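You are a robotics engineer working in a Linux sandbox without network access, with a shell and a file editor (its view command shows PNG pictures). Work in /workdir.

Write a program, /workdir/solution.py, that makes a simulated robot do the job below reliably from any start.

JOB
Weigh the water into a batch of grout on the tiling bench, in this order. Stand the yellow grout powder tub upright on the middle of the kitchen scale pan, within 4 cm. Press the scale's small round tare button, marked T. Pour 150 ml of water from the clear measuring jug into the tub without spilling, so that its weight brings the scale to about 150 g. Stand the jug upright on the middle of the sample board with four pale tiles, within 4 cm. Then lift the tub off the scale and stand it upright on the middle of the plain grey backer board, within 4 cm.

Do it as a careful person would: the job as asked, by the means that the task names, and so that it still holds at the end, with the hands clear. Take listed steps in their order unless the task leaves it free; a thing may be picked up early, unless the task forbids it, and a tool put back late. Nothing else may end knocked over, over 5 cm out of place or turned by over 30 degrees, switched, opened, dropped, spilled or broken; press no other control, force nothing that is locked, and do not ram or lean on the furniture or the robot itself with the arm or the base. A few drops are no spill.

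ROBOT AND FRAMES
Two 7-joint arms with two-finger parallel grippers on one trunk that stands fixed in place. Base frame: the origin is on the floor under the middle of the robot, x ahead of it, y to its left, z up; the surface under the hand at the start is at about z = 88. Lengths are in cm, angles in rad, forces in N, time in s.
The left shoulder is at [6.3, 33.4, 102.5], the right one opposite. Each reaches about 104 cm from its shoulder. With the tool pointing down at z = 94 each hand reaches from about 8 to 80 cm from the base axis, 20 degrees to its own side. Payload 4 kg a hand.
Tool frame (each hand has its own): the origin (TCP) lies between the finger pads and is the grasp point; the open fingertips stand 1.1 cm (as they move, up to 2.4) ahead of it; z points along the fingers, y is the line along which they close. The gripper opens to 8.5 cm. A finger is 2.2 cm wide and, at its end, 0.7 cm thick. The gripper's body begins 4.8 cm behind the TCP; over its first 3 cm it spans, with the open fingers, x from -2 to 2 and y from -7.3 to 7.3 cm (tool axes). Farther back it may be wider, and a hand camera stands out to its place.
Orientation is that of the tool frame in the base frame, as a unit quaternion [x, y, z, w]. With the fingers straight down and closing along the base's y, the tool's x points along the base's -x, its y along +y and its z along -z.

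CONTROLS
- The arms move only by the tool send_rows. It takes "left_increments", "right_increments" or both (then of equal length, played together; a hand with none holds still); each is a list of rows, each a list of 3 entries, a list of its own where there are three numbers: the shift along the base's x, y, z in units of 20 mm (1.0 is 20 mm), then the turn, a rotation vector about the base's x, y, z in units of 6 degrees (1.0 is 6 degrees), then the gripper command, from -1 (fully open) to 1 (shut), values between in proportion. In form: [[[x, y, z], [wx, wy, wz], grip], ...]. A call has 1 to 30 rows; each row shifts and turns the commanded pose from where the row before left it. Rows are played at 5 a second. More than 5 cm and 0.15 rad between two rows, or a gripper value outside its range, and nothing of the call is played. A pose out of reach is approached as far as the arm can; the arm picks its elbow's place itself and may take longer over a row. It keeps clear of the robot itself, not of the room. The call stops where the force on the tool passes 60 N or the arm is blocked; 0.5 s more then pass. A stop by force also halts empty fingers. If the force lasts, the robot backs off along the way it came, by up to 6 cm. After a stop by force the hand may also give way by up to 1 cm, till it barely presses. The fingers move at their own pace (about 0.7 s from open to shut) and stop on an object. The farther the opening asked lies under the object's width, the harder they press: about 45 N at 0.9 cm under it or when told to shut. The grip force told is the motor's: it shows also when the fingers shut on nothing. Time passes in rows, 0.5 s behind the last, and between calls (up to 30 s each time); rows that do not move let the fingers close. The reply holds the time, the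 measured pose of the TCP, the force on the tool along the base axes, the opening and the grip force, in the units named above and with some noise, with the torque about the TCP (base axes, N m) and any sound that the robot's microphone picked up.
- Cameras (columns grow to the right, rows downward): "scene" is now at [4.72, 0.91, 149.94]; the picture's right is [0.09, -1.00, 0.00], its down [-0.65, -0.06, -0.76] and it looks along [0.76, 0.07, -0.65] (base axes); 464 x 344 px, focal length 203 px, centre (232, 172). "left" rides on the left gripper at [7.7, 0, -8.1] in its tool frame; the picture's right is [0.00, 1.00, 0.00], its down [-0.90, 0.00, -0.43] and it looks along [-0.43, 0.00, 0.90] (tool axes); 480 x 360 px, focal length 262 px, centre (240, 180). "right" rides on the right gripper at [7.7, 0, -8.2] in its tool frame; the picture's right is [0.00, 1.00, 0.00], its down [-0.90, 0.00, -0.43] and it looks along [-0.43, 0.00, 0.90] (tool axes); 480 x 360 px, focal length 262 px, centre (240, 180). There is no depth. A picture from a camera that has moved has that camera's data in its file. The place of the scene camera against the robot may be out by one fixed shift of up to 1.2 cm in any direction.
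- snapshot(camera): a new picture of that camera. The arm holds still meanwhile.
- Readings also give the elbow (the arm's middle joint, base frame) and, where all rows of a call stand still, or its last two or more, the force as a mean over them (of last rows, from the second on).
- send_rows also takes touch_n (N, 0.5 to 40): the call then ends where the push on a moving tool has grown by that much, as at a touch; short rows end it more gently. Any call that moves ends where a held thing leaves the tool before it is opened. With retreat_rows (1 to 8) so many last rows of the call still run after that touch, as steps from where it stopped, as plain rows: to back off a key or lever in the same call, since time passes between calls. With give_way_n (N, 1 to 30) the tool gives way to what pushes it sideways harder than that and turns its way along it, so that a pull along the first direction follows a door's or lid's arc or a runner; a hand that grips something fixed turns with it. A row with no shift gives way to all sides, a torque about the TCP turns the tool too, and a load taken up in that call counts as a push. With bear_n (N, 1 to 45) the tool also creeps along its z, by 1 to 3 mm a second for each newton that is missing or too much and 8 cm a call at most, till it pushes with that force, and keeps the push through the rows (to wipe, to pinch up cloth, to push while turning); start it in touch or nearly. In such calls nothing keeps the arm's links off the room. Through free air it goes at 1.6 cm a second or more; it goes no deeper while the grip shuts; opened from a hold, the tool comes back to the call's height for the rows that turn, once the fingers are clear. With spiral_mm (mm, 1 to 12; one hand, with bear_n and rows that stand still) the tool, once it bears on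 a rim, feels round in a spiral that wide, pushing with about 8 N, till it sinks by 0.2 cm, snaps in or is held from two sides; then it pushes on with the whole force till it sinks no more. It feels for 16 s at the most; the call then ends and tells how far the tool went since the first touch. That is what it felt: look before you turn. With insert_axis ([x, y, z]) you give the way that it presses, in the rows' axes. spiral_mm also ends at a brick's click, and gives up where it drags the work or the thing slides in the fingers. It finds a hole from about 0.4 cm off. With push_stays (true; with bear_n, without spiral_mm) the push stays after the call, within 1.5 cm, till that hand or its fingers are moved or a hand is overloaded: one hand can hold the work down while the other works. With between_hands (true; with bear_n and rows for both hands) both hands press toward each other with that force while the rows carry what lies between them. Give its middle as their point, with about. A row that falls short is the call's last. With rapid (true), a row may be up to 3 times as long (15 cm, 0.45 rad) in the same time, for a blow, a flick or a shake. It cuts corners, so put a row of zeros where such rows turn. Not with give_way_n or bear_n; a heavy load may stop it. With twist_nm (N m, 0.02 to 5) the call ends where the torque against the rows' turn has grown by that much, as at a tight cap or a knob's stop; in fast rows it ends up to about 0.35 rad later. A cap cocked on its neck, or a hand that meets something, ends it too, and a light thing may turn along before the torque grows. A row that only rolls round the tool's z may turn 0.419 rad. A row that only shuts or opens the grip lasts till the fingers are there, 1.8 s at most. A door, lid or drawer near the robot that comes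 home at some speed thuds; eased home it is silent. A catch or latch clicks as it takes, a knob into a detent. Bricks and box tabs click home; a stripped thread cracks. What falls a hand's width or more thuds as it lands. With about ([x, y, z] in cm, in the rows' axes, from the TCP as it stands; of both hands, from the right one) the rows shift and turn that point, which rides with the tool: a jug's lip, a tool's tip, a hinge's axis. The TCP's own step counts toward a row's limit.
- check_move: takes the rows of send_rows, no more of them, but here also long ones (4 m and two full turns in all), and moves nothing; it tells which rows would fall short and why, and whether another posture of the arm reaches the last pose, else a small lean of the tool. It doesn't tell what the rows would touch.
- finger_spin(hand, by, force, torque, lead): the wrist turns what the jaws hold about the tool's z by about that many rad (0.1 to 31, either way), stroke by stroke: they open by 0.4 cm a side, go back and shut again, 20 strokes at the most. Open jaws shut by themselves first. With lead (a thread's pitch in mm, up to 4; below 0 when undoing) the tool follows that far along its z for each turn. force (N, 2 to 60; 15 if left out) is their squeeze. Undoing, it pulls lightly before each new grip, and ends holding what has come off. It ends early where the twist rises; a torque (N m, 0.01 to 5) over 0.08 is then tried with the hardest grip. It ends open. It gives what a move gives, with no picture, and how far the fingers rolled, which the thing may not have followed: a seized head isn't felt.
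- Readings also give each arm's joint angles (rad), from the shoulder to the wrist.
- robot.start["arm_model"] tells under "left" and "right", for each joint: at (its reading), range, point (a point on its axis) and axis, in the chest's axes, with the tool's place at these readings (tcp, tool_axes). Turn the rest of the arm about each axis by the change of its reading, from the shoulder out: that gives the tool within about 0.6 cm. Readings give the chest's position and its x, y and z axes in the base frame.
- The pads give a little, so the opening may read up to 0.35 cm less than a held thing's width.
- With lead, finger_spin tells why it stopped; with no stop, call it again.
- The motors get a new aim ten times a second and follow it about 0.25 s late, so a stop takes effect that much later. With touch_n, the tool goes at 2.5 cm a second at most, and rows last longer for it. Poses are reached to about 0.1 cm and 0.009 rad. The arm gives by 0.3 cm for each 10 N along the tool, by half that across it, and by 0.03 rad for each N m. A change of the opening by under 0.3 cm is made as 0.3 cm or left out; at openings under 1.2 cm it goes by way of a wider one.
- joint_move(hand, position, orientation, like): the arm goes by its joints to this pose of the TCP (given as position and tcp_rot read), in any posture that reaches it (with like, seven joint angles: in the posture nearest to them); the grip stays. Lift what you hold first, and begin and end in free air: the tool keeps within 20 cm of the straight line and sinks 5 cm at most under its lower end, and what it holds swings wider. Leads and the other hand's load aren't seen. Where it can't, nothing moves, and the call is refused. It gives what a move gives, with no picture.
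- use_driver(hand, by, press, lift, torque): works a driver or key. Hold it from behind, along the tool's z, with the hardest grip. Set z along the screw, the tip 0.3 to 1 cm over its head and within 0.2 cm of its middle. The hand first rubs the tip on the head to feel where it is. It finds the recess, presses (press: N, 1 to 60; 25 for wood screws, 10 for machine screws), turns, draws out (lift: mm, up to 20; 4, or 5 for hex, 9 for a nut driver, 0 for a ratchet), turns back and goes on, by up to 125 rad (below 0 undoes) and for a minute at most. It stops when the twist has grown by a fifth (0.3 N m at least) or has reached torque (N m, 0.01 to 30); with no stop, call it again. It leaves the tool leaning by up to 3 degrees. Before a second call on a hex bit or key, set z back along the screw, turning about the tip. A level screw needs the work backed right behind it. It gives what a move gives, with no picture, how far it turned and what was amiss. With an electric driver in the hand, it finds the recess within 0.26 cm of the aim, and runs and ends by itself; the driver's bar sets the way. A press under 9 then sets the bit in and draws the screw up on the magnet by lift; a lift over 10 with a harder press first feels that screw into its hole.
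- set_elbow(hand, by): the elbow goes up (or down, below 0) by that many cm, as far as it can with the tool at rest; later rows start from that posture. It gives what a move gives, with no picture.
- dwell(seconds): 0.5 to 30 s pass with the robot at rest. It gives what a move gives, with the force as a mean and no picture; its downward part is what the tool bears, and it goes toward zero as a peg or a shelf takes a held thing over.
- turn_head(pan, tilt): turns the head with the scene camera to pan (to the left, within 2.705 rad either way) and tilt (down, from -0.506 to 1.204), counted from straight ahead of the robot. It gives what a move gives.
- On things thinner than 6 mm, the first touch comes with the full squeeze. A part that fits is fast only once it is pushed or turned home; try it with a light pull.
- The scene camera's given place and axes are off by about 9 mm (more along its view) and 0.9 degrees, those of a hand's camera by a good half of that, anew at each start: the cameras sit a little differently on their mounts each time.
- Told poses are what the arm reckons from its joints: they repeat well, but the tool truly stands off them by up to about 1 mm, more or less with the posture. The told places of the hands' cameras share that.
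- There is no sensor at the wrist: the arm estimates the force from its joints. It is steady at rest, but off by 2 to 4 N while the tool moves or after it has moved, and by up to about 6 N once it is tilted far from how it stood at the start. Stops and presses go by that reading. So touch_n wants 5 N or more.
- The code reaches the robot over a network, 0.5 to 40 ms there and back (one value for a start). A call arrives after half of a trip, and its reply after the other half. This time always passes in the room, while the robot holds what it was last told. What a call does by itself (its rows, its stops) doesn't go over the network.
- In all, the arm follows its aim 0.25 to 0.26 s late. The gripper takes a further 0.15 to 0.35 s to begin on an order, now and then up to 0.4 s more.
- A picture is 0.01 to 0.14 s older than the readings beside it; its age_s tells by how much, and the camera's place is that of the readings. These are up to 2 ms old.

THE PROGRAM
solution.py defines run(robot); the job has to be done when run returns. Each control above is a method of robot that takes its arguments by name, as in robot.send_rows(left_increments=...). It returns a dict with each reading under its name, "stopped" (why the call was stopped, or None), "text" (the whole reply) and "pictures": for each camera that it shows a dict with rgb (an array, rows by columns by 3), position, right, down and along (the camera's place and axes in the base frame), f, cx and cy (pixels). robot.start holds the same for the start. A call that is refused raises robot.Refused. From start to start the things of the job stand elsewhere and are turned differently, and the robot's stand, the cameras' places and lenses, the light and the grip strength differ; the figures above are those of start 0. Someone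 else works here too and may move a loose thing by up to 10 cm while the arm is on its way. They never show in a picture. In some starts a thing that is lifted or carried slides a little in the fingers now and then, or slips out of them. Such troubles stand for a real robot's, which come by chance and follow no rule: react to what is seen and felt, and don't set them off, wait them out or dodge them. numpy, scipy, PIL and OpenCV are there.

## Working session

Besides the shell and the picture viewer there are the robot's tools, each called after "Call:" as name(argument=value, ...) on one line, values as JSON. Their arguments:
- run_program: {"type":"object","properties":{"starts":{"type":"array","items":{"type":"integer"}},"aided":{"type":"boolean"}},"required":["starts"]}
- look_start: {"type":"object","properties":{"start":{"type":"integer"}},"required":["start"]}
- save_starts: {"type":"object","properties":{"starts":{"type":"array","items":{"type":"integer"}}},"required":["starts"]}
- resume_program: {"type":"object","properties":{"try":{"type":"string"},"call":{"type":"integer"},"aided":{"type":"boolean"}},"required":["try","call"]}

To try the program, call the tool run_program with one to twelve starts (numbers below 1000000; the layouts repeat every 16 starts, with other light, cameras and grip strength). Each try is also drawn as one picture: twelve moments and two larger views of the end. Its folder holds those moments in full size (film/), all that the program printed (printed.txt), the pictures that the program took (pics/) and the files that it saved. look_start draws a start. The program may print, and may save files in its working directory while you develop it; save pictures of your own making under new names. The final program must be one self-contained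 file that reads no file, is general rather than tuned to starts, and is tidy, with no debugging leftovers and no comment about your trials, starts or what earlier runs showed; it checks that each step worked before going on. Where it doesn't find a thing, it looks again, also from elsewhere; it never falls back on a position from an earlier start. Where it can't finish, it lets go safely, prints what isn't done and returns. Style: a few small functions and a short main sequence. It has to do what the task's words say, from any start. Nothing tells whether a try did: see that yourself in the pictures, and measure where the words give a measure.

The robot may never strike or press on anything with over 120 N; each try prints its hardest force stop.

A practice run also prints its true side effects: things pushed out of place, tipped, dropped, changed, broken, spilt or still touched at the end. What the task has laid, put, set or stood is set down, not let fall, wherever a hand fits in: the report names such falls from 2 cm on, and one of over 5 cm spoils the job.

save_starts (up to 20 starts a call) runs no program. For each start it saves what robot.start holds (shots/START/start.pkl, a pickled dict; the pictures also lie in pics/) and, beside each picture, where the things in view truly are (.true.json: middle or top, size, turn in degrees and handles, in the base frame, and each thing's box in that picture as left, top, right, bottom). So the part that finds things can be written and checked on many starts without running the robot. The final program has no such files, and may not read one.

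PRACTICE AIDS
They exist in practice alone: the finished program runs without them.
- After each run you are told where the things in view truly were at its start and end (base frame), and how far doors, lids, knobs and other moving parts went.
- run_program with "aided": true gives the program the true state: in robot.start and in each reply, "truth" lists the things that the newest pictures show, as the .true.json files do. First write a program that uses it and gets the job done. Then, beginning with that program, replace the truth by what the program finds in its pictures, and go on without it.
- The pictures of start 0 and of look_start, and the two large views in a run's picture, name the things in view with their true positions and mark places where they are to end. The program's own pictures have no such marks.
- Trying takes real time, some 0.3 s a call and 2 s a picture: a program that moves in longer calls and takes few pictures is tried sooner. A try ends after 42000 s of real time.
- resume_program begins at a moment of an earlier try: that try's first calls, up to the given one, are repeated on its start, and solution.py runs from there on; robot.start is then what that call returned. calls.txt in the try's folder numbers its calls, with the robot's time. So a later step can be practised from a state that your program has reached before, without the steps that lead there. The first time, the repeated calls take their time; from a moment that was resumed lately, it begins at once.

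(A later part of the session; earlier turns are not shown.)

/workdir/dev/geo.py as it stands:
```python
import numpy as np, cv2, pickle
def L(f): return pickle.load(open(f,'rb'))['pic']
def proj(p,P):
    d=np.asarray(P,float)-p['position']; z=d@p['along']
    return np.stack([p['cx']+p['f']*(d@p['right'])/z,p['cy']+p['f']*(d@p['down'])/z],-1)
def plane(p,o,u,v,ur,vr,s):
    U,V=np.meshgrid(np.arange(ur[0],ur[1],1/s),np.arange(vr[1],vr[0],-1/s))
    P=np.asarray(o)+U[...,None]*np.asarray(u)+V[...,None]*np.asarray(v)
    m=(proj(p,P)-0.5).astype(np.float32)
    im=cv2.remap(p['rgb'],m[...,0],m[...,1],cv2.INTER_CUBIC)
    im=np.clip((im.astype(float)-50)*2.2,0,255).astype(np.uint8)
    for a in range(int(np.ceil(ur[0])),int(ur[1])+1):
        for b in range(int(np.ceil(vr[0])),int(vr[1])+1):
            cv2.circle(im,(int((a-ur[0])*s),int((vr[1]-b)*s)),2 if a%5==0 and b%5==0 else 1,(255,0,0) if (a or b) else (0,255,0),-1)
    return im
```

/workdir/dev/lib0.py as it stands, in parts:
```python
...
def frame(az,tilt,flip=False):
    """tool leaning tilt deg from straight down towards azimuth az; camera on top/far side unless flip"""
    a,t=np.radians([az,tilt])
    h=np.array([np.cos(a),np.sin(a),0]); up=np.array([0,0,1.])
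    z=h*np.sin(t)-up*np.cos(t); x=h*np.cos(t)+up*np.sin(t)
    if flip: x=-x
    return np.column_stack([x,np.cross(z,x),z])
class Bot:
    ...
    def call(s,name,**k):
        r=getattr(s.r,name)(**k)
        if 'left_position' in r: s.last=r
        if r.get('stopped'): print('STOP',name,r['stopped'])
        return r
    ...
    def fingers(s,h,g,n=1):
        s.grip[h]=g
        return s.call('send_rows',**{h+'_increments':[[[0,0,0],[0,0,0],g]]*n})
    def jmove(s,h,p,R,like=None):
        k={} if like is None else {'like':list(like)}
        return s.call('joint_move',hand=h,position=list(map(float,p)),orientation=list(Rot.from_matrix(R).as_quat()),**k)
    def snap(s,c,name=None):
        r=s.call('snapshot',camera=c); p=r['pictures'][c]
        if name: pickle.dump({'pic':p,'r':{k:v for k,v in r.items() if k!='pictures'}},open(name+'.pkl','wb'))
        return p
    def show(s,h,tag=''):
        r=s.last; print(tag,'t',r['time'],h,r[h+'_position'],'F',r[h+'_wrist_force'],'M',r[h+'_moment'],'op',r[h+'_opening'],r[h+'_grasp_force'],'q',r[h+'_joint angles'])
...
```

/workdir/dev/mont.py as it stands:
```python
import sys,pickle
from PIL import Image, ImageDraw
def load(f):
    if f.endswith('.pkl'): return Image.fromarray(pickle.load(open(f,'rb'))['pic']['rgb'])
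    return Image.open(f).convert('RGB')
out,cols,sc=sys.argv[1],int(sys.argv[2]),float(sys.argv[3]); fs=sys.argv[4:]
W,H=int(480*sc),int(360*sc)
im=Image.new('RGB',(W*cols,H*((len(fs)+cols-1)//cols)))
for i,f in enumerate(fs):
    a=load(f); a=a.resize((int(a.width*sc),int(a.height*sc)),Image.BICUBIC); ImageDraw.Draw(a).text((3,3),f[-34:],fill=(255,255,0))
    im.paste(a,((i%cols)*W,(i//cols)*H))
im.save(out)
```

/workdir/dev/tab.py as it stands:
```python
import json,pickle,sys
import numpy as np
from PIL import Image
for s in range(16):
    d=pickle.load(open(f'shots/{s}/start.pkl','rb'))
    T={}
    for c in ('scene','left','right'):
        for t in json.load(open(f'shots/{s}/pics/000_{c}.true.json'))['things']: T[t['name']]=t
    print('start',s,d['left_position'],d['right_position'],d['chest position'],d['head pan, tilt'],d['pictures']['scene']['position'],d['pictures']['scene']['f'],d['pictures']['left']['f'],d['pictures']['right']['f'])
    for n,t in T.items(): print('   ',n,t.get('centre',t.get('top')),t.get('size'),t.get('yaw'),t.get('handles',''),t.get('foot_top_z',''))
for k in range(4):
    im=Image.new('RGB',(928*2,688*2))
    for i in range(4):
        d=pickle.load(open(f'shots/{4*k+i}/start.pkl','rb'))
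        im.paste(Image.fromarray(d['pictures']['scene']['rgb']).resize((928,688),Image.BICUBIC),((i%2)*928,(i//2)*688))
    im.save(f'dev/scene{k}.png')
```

```bash
cd /workdir; R=$(ls -d runs/* | tail -1); cut -c1-140 $R/printed.txt;  python3 dev/mont.py dev/m.png 3 1.1 $R/pre60.pkl $R/at60.pkl $R/hold60.pkl $R/sc60.pkl $R/hold75.pkl $R/tub55.pkl
```

```text
     [46.3, -12.7, 95.2] 111.0 tilt 0 [88.0, 102.5]
at 60 t 10.7 left [42.57, -5.42, 97.48] F [-3.9, 1.1, 0.8] M [-0.18, -0.21, 0.26] op 2.75 0.0 q [1.29, 0.696, -0.07, 1.651, 1.136, 1.332, -2
     [46.4, -12.7, 95.2] 110.0 tilt 0 [88.0, 102.5]
shut t 11.9 left [42.59, -5.57, 97.53] F [-2.7, -0.6, 2.0] M [-0.72, -0.32, 0.23] op 1.04 21.0 q [1.292, 0.695, -0.068, 1.655, 1.141, 1.326,
     [46.4, -12.6, 95.2] 110.0 tilt 0 [88.0, 102.5]
lift t 14.1 left [42.59, -5.38, 101.51] F [-4.7, 0.1, -3.7] M [0.14, -0.19, 0.19] op 0.99 20.9 q [1.269, 0.637, -0.099, 1.604, 1.115, 1.396,
    sc60 [46.3, -12.3, 98.7] 110.0 tilt 4 [90.8, 106.5]
     [46.4, -12.3, 98.6] 110.0 tilt 4 [90.8, 106.5]
down t 26.8 left [42.6, -5.54, 97.74] F [-4.7, 2.8, 4.3] M [-0.61, -0.17, 0.26] op 0.99 20.8 q [1.281, 0.693, -0.084, 1.649, 1.145, 1.337, -
     [46.5, -12.7, 95.2] 111.0 tilt 0 [88.0, 102.5]
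     [46.5, -12.7, 95.2] 111.0 tilt 0 [88.0, 102.5]
at 75 t 33.6 left [42.78, -5.51, 97.72] F [-5.3, 0.4, 1.8] M [-0.47, -0.12, 0.26] op 2.72 0.1 q [1.377, 0.833, -0.019, 1.662, 1.274, 1.485, 
     [46.5, -12.7, 95.2] 111.0 tilt 0 [88.0, 102.5]
shut t 34.8 left [42.81, -5.5, 97.72] F [-5.7, 0.9, 3.2] M [-0.6, -0.15, 0.06] op 1.04 21.3 q [1.379, 0.834, -0.017, 1.663, 1.276, 1.485, -2
     [46.4, -12.7, 95.3] 111.0 tilt 0 [88.0, 102.5]
lift t 37.1 left [42.74, -5.54, 101.71] F [-3.1, -1.3, -3.4] M [0.12, 0.12, 0.5] op 0.99 20.8 q [1.377, 0.759, -0.023, 1.639, 1.26, 1.513, -
    sc75 [46.3, -12.5, 98.7] 111.0 tilt 4 [90.8, 106.5]
     [46.4, -12.5, 98.6] 111.0 tilt 4 [90.7, 106.5]
down t 49.9 left [42.68, -5.44, 98.02] F [-3.8, 2.4, 3.8] M [-0.39, 0.3, 0.36] op 0.96 20.6 q [1.384, 0.826, -0.014, 1.667, 1.272, 1.482, -2
     [46.3, -12.4, 95.2] 112.0 tilt 0 [88.0, 102.5]
     [46.3, -12.4, 95.2] 112.0 tilt 0 [88.0, 102.5]
at 50 t 56.1 left [42.43, -5.22, 97.73] F [-6.1, 0.9, 0.9] M [-0.29, -0.53, 0.08] op 2.72 0.0 q [1.187, 0.625, -0.134, 1.606, 1.011, 1.279, 
     [46.6, -12.6, 95.3] 112.0 tilt 0 [88.0, 102.5]
shut t 57.3 left [42.48, -5.28, 97.79] F [-3.0, -0.6, 2.6] M [-0.85, -0.28, -0.02] op 1.04 20.8 q [1.187, 0.623, -0.133, 1.607, 1.012, 1.274
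     [46.6, -12.2, 95.3] 113.0 tilt 0 [88.0, 102.5]
lift t 59.4 left [42.39, -5.24, 101.72] F [-2.1, 0.3, -4.0] M [0.23, 0.11, 0.3] op 0.99 20.4 q [1.18, 0.576, -0.143, 1.543, 0.974, 1.349, -2
    sc50 [46.5, -12.0, 98.6] 113.0 tilt 4 [90.8, 106.5]
     [46.5, -12.0, 98.6] 113.0 tilt 4 [90.7, 106.4]
down t 72.2 left [42.45, -5.32, 98.06] F [-2.7, 1.5, 0.7] M [-0.23, -0.1, 0.24] op 0.99 20.6 q [1.192, 0.616, -0.126, 1.611, 1.011, 1.271, -
     [46.7, -12.5, 95.2] 115.0 tilt 0 [88.0, 102.5]
     [78.7, -11.0, 94.0] -109.0 tilt 0 [88.0, 100.0]
at 55 t 88.9 right [79.62, -16.45, 99.77] F [2.1, 1.3, 0.3] M [-0.33, 0.13, 0.04] op 3.44 0.1 q [0.154, 0.644, -0.141, 1.578, -1.227, -0.131
     [78.7, -11.0, 94.0] -109.0 tilt 0 [88.0, 100.0]
shut t 90.2 right [79.6, -16.48, 99.78] F [1.8, 1.8, 1.0] M [-0.2, 0.2, -0.03] op 0.77 20.9 q [0.161, 0.642, -0.129, 1.578, -1.239, -0.122, 
     [78.9, -10.7, 94.0] -111.0 tilt 0 [88.0, 100.0]
lift t 92.4 right [79.65, -16.43, 103.56] F [2.2, 0.2, -5.4] M [-0.17, -0.18, -0.05] op 0.72 21.3 q [0.562, 0.618, 0.513, 1.539, -1.262, 0.2
     [79.1, -11.1, 97.3] -111.0 tilt 5 [90.6, 104.0]
     [79.1, -11.2, 97.3] -111.0 tilt 5 [90.6, 104.1]
down t 105.1 right [79.72, -16.6, 99.92] F [2.0, -0.2, 2.5] M [-0.07, 0.36, 0.21] op 0.72 20.7 q [0.154, 0.641, -0.129, 1.569, -1.33, -0.106
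     [79.0, -10.8, 94.0] -111.0 tilt 0 [88.0, 100.0]
     [79.0, -10.8, 94.0] -111.0 tilt 0 [88.0, 100.0]
at 45 t 112.0 right [79.97, -16.18, 99.26] F [1.5, 0.5, 1.3] M [-0.23, 0.21, 0.18] op 3.36 0.1 q [-0.115, 0.77, -0.668, 1.36, -2.033, -0.522
     [79.0, -10.8, 94.0] -111.0 tilt 0 [88.0, 100.0]
shut t 113.2 right [79.92, -16.15, 99.27] F [2.5, 1.0, -0.5] M [0.05, 0.17, 0.11] op 0.8 20.7 q [-0.117, 0.771, -0.674, 1.36, -2.039, -0.525
     [79.2, -10.4, 94.0] -114.0 tilt 0 [88.0, 100.0]
lift t 115.7 right [80.11, -16.41, 103.35] F [-0.1, 1.1, -5.3] M [-0.36, -0.23, -0.13] op 0.67 21.1 q [-0.145, 0.745, -0.745, 1.299, -2.096,
     [79.7, -11.1, 97.6] -115.0 tilt 5 [90.8, 104.4]
     [79.6, -11.1, 97.5] -115.0 tilt 6 [90.8, 104.3]
down t 128.6 right [79.94, -16.33, 99.73] F [2.4, -0.5, 3.4] M [0.07, 0.42, 0.16] op 0.67 20.8 q [-0.127, 0.766, -0.686, 1.365, -2.023, -0.5
     [79.5, -10.8, 94.0] -119.0 tilt 0 [88.0, 100.0]
     [79.5, -10.8, 94.0] -119.0 tilt 0 [88.0, 100.0]
at 35 t 134.0 right [80.53, -16.37, 99.06] F [2.4, 0.1, 0.4] M [-0.14, 0.37, 0.2] op 3.44 0.2 q [-0.124, 0.885, -0.838, 1.101, -2.187, -0.85
     [79.5, -10.8, 94.0] -119.0 tilt 0 [88.0, 100.0]
shut t 135.3 right [80.5, -16.33, 99.09] F [1.8, 0.4, 2.1] M [0.11, 0.49, 0.04] op 0.72 20.6 q [-0.129, 0.888, -0.846, 1.098, -2.196, -0.857
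     [80.0, -10.5, 94.0] -125.0 tilt 0 [88.0, 100.1]
lift t 137.5 right [80.54, -16.4, 102.97] F [-0.1, -0.5, -5.0] M [-0.16, -0.03, -0.06] op 0.67 20.7 q [-0.108, 0.855, -0.853, 1.019, -2.238,
     [80.2, -11.0, 97.5] -125.0 tilt 5 [90.8, 104.2]
     [80.2, -11.0, 97.5] -125.0 tilt 5 [90.8, 104.1]
down t 150.2 right [80.43, -16.34, 99.58] F [2.4, 1.0, 4.1] M [-0.18, 0.48, 0.07] op 0.67 21.0 q [-0.129, 0.876, -0.838, 1.101, -2.204, -0.8
     [80.1, -10.8, 94.0] -126.0 tilt 0 [88.0, 100.0]
```

View /workdir/dev/m.png

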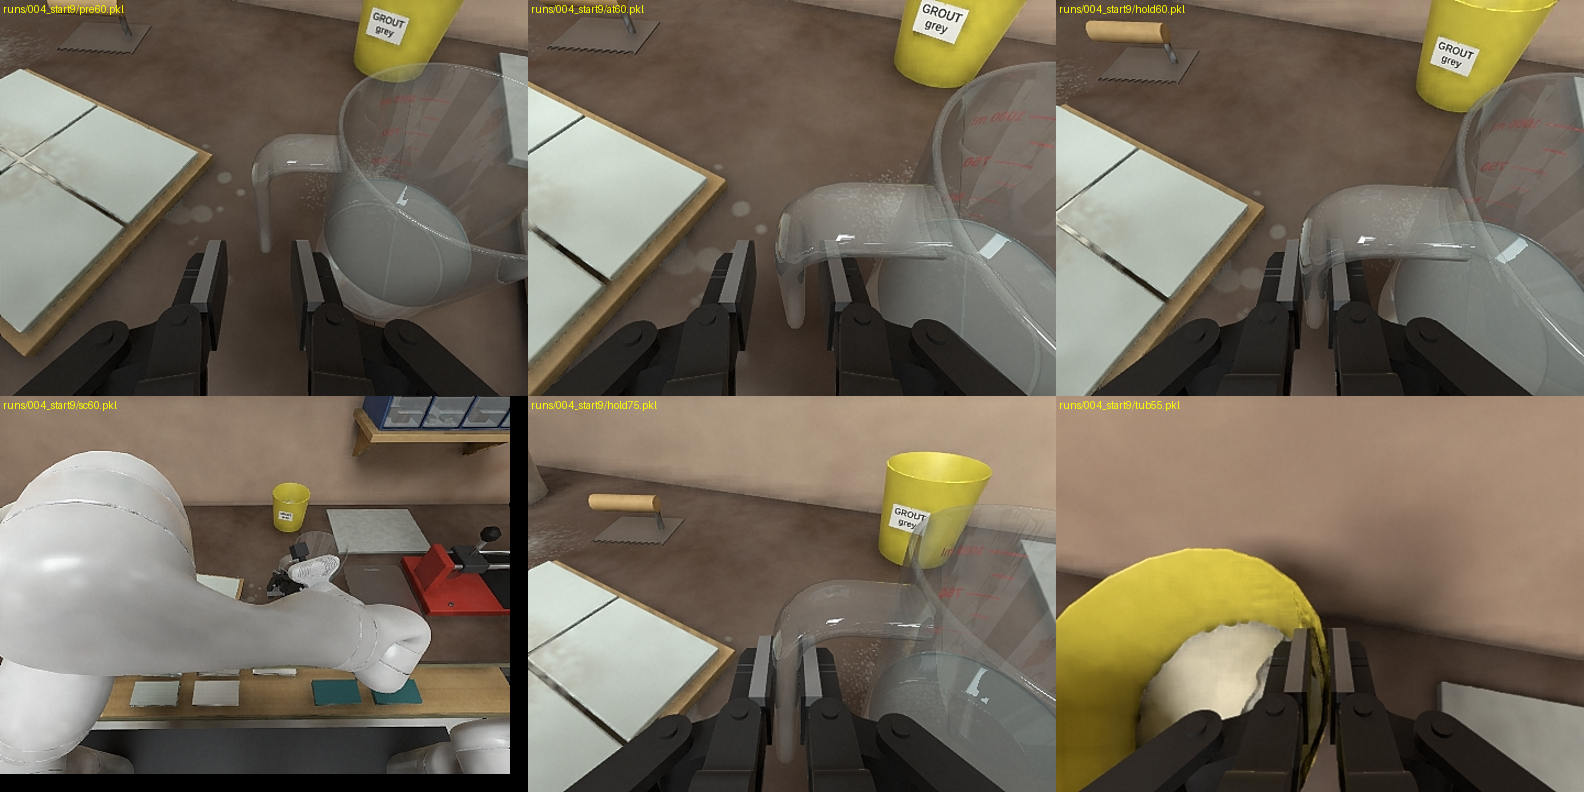

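```bash
cd /workdir
python3 -c "
from PIL import Image
im=Image.open('runs/004_start9/film.png'); print(im.size)"; ls runs/004_start9/film; head -12 runs/004_start9/calls.txt | cut -c1-160
```

```text
(1280, 1000)
00_0s.png
01_12s.png
02_30s.png
03_48s.png
04_53s.png
05_70s.png
06_89s.png
07_103s.png
08_112s.png
09_126s.png
10_148s.png
11_153s.png
1 1.1 s turn_head
2 3.2 s send_rows
3 3.2 s snapshot
4 7.2 s joint_move
5 8.8 s send_rows
6 8.8 s snapshot
7 10.7 s send_rows
8 10.7 s snapshot
9 10.8 s snapshot
10 11.9 s send_rows
11 11.9 s snapshot
12 14.1 s send_rows
```

View /workdir/runs/004_start9/film.png

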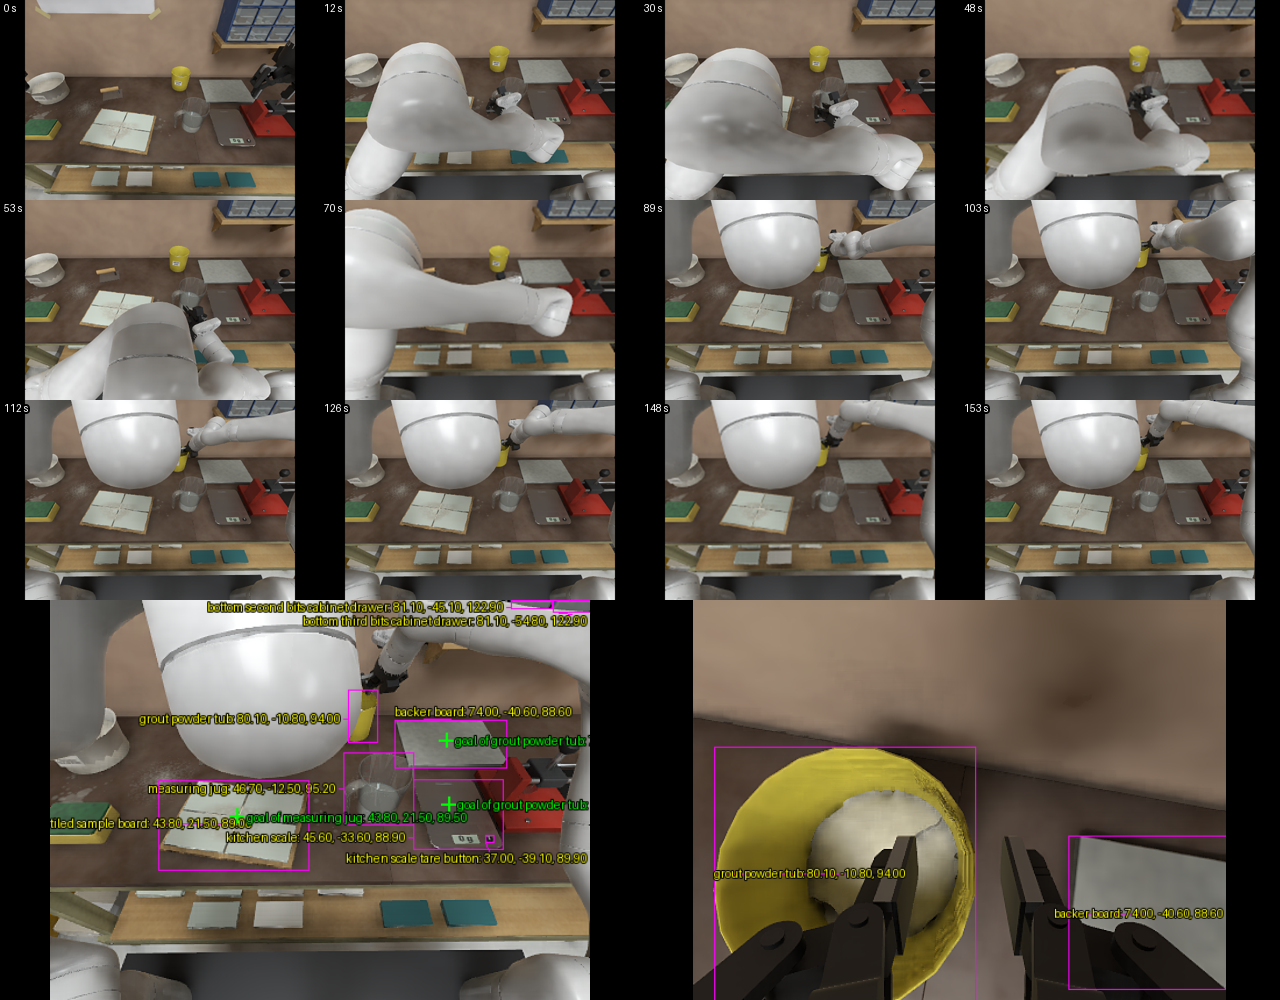

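```bash
cd /workdir; cat > dev/kin.py <<'E'
class Arm:
    """Kinematics of one arm for batches of joint angles."""
    def __init__(self, start, hand):
        model = start['arm_model'][hand]
        chest, axes = np.array(start['chest position']), np.array(start['chest axes'])
        self.at, self.limit = np.array(model['at']), np.array(model['range'])
        self.axis = np.array(model['axis']) @ axes
        self.axis /= np.linalg.norm(self.axis, axis=1, keepdims=True)
        self.point = chest + np.array([*model['point'], model['tcp']]) @ axes
        self.tool = Rot.from_matrix((np.array(model['tool_axes']) @ axes).T).as_matrix()
        self.skew = np.cross(np.eye(3), self.axis[:, None])
        self.shoulder = self.point[1]

    def forward(self, q):
        turn = np.broadcast_to(np.eye(3), (len(q), 3, 3))
        points, axes = [np.broadcast_to(self.point[0], (len(q), 3))], []
        for j, K in enumerate(self.skew):
            a = (q[:, j] - self.at[j])[:, None, None]
            axes.append(turn @ self.axis[j])
            turn = turn @ (np.eye(3) + np.sin(a) * K + (1 - np.cos(a)) * (K @ K))
            points.append(points[-1] + turn @ (self.point[j + 1] - self.point[j]))
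        return np.stack(points, 1), np.stack(axes, 1), turn @ self.tool

    def solve(self, q, p, R, steps, lift=0.3):
        for _ in range(steps):
            points, axes, tool = self.forward(q)
            error = np.hstack([(p - points[:, 7]) / 30, Rot.from_matrix(R @ tool.transpose(0, 2, 1)).as_rotvec()])
            size = np.linalg.norm(error, axis=1, keepdims=True)
            J = np.concatenate([np.cross(axes, points[:, 7:] - points[:, :7]) / 30, axes], 2)
            rise = np.cross(axes, points[:, 3:4] - points[:, :7])[..., 2] * (np.arange(7) < 3) * lift / 40
            wanted = error / np.maximum(1, size / 0.5) - np.einsum('nji,nj->ni', J, rise)
            q = q + rise + (J @ np.linalg.solve(J.transpose(0, 2, 1) @ J + 1e-3 * np.eye(6), wanted[..., None]))[..., 0]
            q = np.clip(q, *self.limit.T)
        return q, size[:, 0]
E
cat > dev/k1.py <<'E'
exec(open('dev/lib0.py').read()); exec(open('dev/kin.py').read())
np.set_printoptions(precision=2,suppress=True,linewidth=150)
st=pickle.load(open('shots/9/start.pkl','rb'))
A={h:Arm(st,h) for h in('left','right')}
for h,q in [('left',[1.29,0.696,-0.07,1.651,1.136,1.332,-2]),('right',[0.562,0.618,0.513,1.539,-1.262,0.202,1.051]),('left',[0,0.4,0,1.6,0,0.5,0]),('right',[0,0.4,0,1.6,0,0.5,0]),('right',[0,-0.4,0,1.6,0,0.5,0]),('right',[.3,0.4,0,1.6,0,0.5,0]),('left',[.3,0.4,0,1.6,0,0.5,0])]:
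    P,ax,R=A[h].forward(np.array([q])); print(h,P[0,[1,3,5,7]].ravel(),R[0].T.ravel())
E
python3 dev/k1.py
```

```text
left [  6.51  33.14 102.48  13.99   7.25 134.79  17.47 -14.98 112.84  42.56  -5.43  97.45] [ 0.55 -0.14  0.82  0.18 -0.94 -0.28  0.81  0.31 -0.5 ]
right [  6.31 -33.47 102.48  27.19 -20.4  136.6   54.7  -20.62 121.37  79.7  -16.38 103.63] [ 0.56  0.11  0.82  0.17 -0.98  0.01  0.81  0.14 -0.57]
left [  6.    33.53 102.48  22.39  33.54 141.23  50.97  32.9  128.15  69.49  32.89 103.35] [ 0.8  0.   0.6  0.  -1.   0.   0.6  0.  -0.8]
right [  6.02 -33.55 102.48  22.41 -33.54 141.24  50.98 -32.87 128.15  69.51 -32.85 103.36] [ 0.8  0.   0.6  0.  -1.   0.   0.6  0.  -0.8]
right [  6.02 -33.55 102.48 -10.37 -33.56 141.24  18.93 -32.89 152.62  49.62 -32.85 148.63] [ 0.13  0.    0.99  0.   -1.    0.    0.99  0.   -0.13]
right [  6.18 -33.53 102.48  21.83 -28.68 141.24  48.94 -19.59 128.15  66.63 -14.09 103.36] [ 0.77  0.24  0.6   0.3  -0.96  0.    0.57  0.18 -0.8 ]
left [  6.16  33.5  102.48  21.82  28.67 141.23  48.93  19.61 128.15  66.62  14.13 103.35] [ 0.77 -0.24  0.6  -0.3  -0.96  0.    0.57 -0.18 -0.8 ]
```

```bash
cd /workdir; cat > dev/e4.py <<'E'
def run(robot):
    b=Bot(robot)
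    for h,s in(('left',1),('right',-1)):
        b.jmove(h,[36,56*s,126],frame(-10*s,25),like=[-0.6*s*s,0,0,1.4,0,1.3,0]); b.show(h)
        b.fingers(h,1); print('grip',b.last[h+'_grasp_force']); b.snap(h,h+'_shut'); b.fingers(h,-1); b.snap(h,h+'_open')
    for i,(pan,tilt) in enumerate([(0,0.85),(-0.5,0.75),(1.2,0.6),(-1.2,0.6),(2.5,0.8)]):
        b.call('turn_head',pan=pan,tilt=tilt); b.snap('scene',f's{i}')
    b.jmove('right',[50,-25,118],frame(-15,105)); b.show('right'); b.snap('right','shelf1')
    b.jmove('right',[50,-15,118],frame(-35,105)); b.show('right'); b.snap('right','shelf2')
    b.jmove('left',[50,10,125],frame(-75,85)); b.show('left'); b.snap('left','side')
E
cat dev/lib0.py dev/e4.py > solution.py
```

```text
(no output)
```

Call:
run_program(starts=[3], aided=true)

```text
start 3: the program crashed; ended at 37 s after 21 calls; force stops 0; side effects: none; picture: runs/005_start3/film.png
truly, at the start (base frame, cm): grout powder tub middle [80.3, 3.2, 94.0], turned 90.0 degrees; kitchen scale pan top [47.4, -32.2, 89.8], turned -90.0 degrees; kitchen scale tare button middle [37.0, -37.7, 89.9], slid to -0.0 (shut 0.0, open 0.2); measuring jug middle [37.4, -14.1, 95.2], turned -176.0 degrees; tiled sample board middle [46.2, 16.8, 89.0], turned 81.0 degrees; backer board middle [74.0, -39.2, 88.6], turned 90.0 degrees; grout sponge middle [42.0, 60.0, 90.5]; adhesive tub middle [69.6, 70.0, 93.3], turned -90.0 degrees; kitchen scale middle [45.6, -32.2, 88.9], turned -90.0 degrees; notched trowel middle [69.6, 33.8, 91.0], turned 105.0 degrees; tile snapper carriage middle [49.6, -53.0, 100.6], slid to 0.0 (shut 0.0, open 34.5)
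truly, at the end (base frame, cm): kitchen scale pan top [47.4, -32.2, 89.8], turned -90.0 degrees; kitchen scale tare button middle [37.0, -37.7, 89.9], slid to -0.0 (shut 0.0, open 0.2); measuring jug middle [37.4, -14.1, 95.2], turned -176.0 degrees; tiled sample board middle [46.2, 16.8, 89.0], turned 81.0 degrees; backer board middle [74.0, -39.2, 88.6], turned 90.0 degrees; tile snapper carriage middle [49.6, -53.0, 100.6], slid to 0.0 (shut 0.0, open 34.5); tile snapper lever middle [56.1, -72.2, 103.5], turned to -0.0 degrees (shut 0.0, open 32.0); grout sponge middle [42.0, 60.0, 90.5]; marked tile middle [33.1, -77.0, 88.4], turned 90.0 degrees; kitchen scale middle [45.6, -32.2, 88.9], turned -90.0 degrees
truly, parts that move: kitchen scale tare button slides from 0 (shut) to 2 (open) mm: -0 at the start, -0 to -0 on the way, -0 at the end; tile snapper carriage slides from 0 (shut) to 345 (open) mm: 0 at the start, 0 to 0 on the way, 0 at the end; tile snapper lever turns from 0 (shut) to 32 (open) degrees: -0 at the start, -0 to -0 on the way, -0 at the end; scoring wheel slides from 0 (shut) to 6 (open) mm: -0 at the start, -0 to -0 on the way, -0 at the end
 t 11.0 left [35.99, 56.02, 126.01] F [1.5, 1.5, -0.6] M [-0.14, 0.32, -0.32] op 8.53 0.1 q [-1.101, 0.016, -0.126, 1.248, -0.396, 1.681, 1.065]
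grip 16.1
 t 22.6 right [35.95, -55.95, 125.97] F [-0.2, -1.1, 0.2] M [0.05, 0.1, -0.16] op 8.53 0.1 q [-0.284, -0.01, 0.689, 1.272, -0.387, 1.677, 1.07]
grip 17.1
Traceback (most recent call last):
  File "solution.py", line 61, in run
    b.jmove('right',[50,-25,118],frame(-15,105)); b.show('right'); b.snap('right','shelf1')
    ~~~~~~~^^^^^^^^^^^^^^^^^^^^^^^^^^^^^^^^^^^^^
  File "solution.py", line 41, in jmove
    return s.call('joint_move',hand=h,position=list(map(float,p)),orientation=list(Rot.from_matrix(R).as_quat()),**k)
           ~~~~~~^^^^^^^^^^^^^^^^^^^^^^^^^^^^^^^^^^^^^^^^^^^^^^^^^^^^^^^^^^^^^^^^^^^^^^^^^^^^^^^^^^^^^^^^^^^^^^^^^^^^
  File "solution.py", line 19, in call
    r=getattr(s.r,name)(**k)
Refused: it found no way there; nothing moved
```

```bash
cd /workdir; R=$(ls -d runs/* | tail -1); python3 dev/mont.py dev/m.png 3 1.1 $R/s0.pkl $R/s1.pkl $R/s2.pkl $R/s3.pkl $R/shelf1.pkl $R/side.pkl
```

```text
Traceback (most recent call last):
  File "/workdir/dev/mont.py", line 10, in <module>
    a=load(f); a=a.resize((int(a.width*sc),int(a.height*sc)),Image.BICUBIC); ImageDraw.Draw(a).text((3,3),f[-34:],fill=(255,255,0))
  File "/workdir/dev/mont.py", line 4, in load
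    if f.endswith('.pkl'): return Image.fromarray(pickle.load(open(f,'rb'))['pic']['rgb'])
                                                              ~~~~^^^^^^^^
FileNotFoundError: [Errno 2] No such file or directory: 'runs/005_start3/shelf1.pkl'
```

View /workdir/dev/m.png

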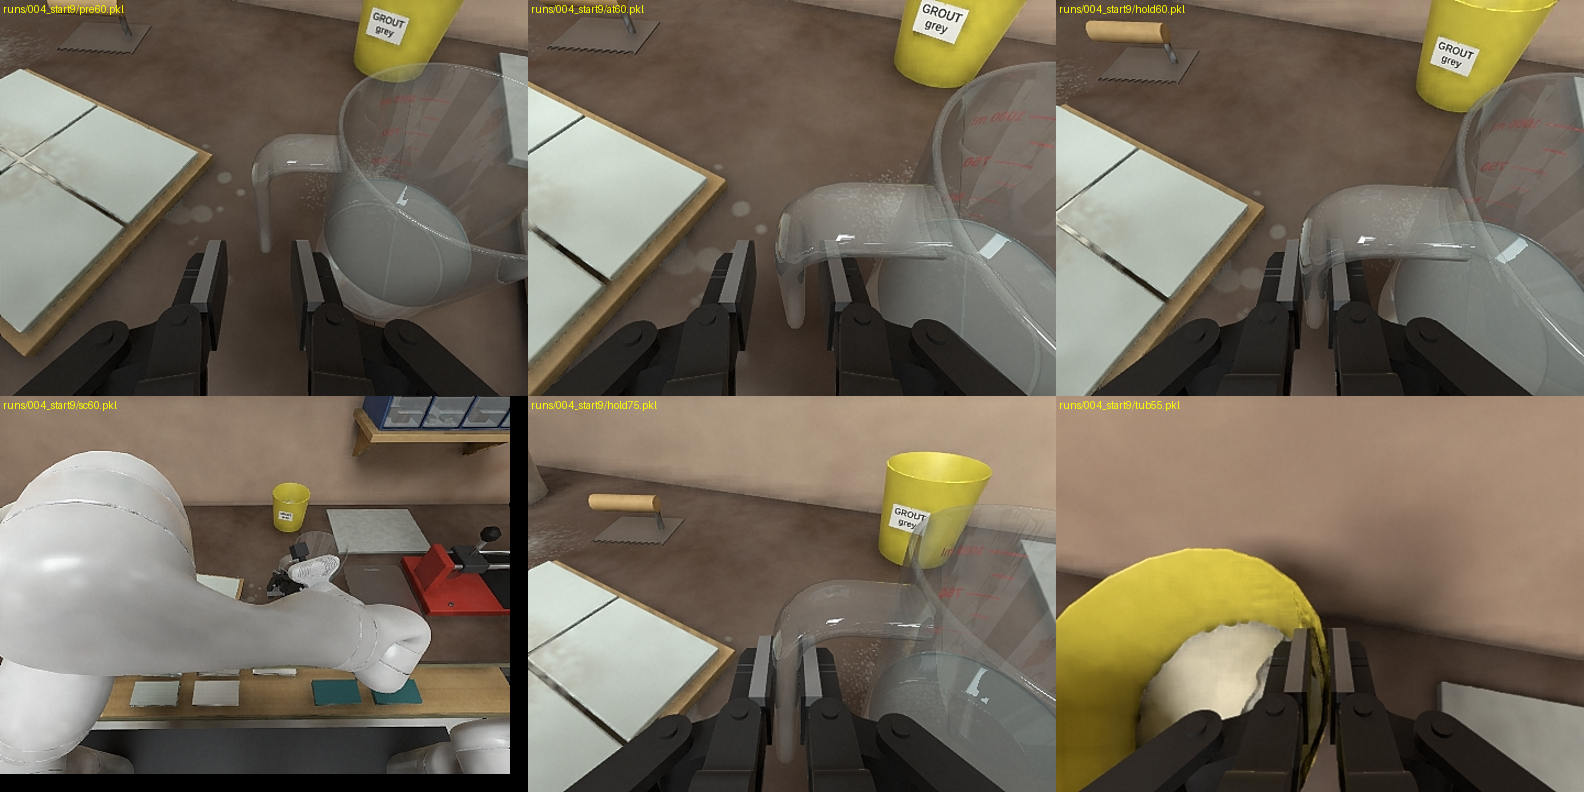

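```bash
cd /workdir; R=$(ls -d runs/* | tail -1); python3 dev/mont.py dev/m.png 3 1.1 $R/s0.pkl $R/s1.pkl $R/s2.pkl $R/s3.pkl $R/s4.pkl $R/right_open.pkl
```

```text
(no output)
```

View /workdir/dev/m.png

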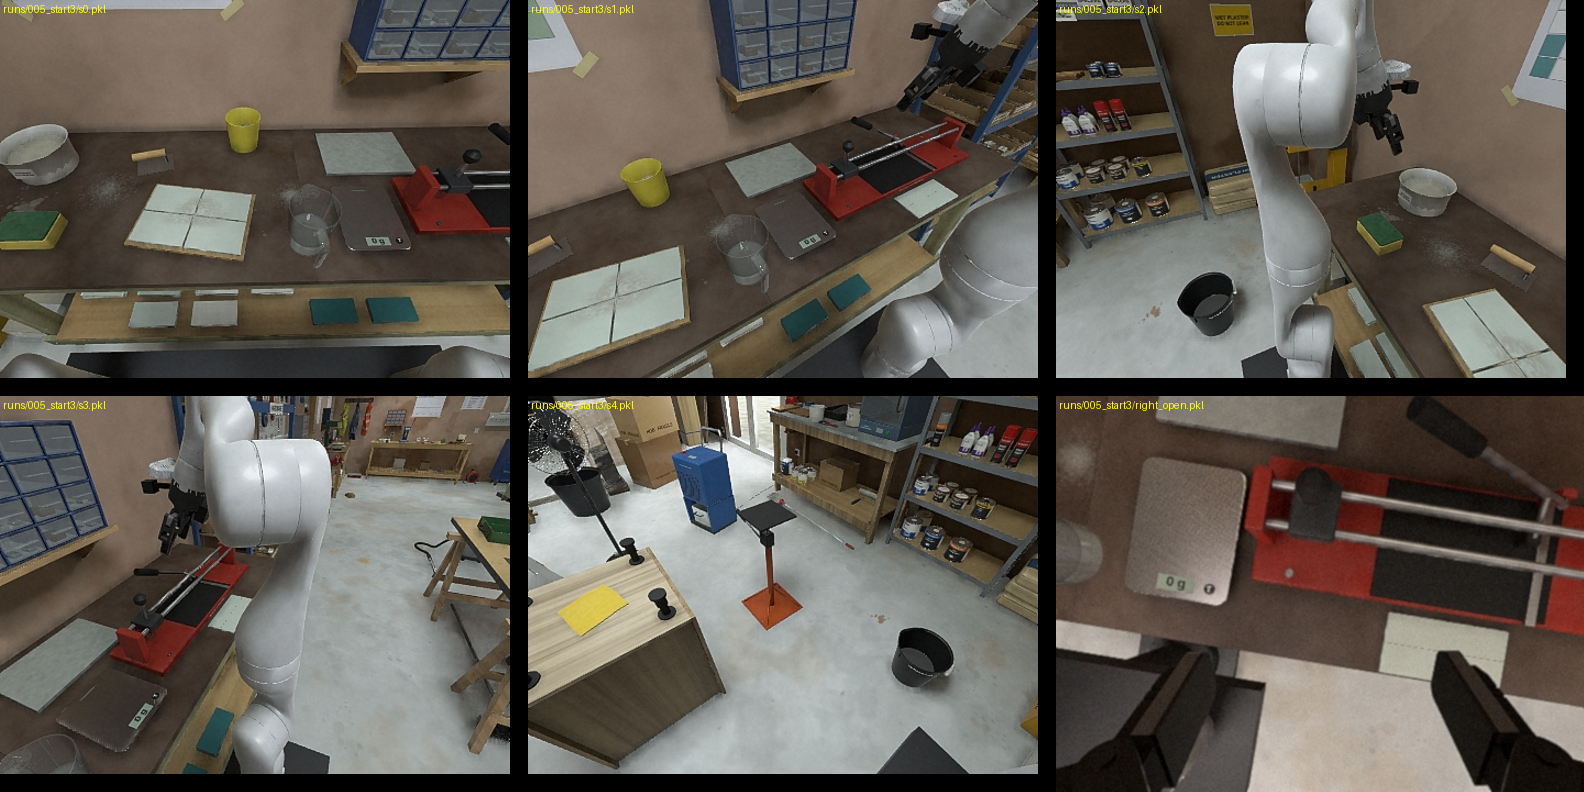

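```bash
cd /workdir; cat > dev/g2.py <<'E'
import sys; sys.path.insert(0,'dev')
from geo import *
from PIL import Image
np.set_printoptions(precision=1,suppress=True)
p=L('runs/005_start3/s1.pkl'); p0=L('runs/005_start3/s0.pkl')
def hit(p,u,v,ax,val):
    d=p['along']+p['right']*(u/1.1-p['cx'])/p['f']+p['down']*(v/1.1-p['cy'])/p['f']; return p['position']+d*(val-p['position'][ax])/d[ax]
print('wall',hit(p0,290,128,2,88),hit(p0,120,129,2,88),'front edge',hit(p0,290,285,2,88))
W=hit(p0,290,128,2,88)[0]
print('shelf back top',hit(p0,341,45,0,W),'bracket',hit(p0,341,86,0,W))
z=hit(p0,341,45,0,W)[2]; print('front top',hit(p0,356,62,2,z),hit(p,730-528,100,2,z),hit(p,853-528,70,2,z))
print('cutter',hit(p0,391,181,2,90),hit(p0,417,231,2,90))
A=plane(p,[72.5,-50,120],[0,-1,0],[0,0,1],(-25,25),(-15,10),12)
B=plane(p,[49.6,-60,95],[0,-1,0],[0,0,1],(-25,25),(-8,17),12)
s=L('runs/002_start13/scale.pkl')
C=plane(s,[40.6,-27.8,89.8],[0,-1,0],[1,0,0],(-10,10),(-12,-5),60)
Image.fromarray(np.vstack([np.hstack([A,B]),C//2+plane(s,[40.6,-27.8,89.8],[0,-1,0],[1,0,0],(-10,10),(-12,-5),60)//3])).save('dev/m.png')
E
python3 dev/g2.py
```

```text
wall [ 89.7 -14.1  88. ] [89.1 53.8 88. ] front edge [26.7 -8.3 88. ]
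shelf back top [ 89.7 -26.7 118.6] bracket [ 89.7 -30.1 105.4]
front top [ 77.2 -28.1 118.6] [ 71.8 -25.1 118.6] [ 74.6 -71.9 118.6]
cutter [ 58.7 -42.8  90. ] [ 40.4 -43.3  90. ]
```

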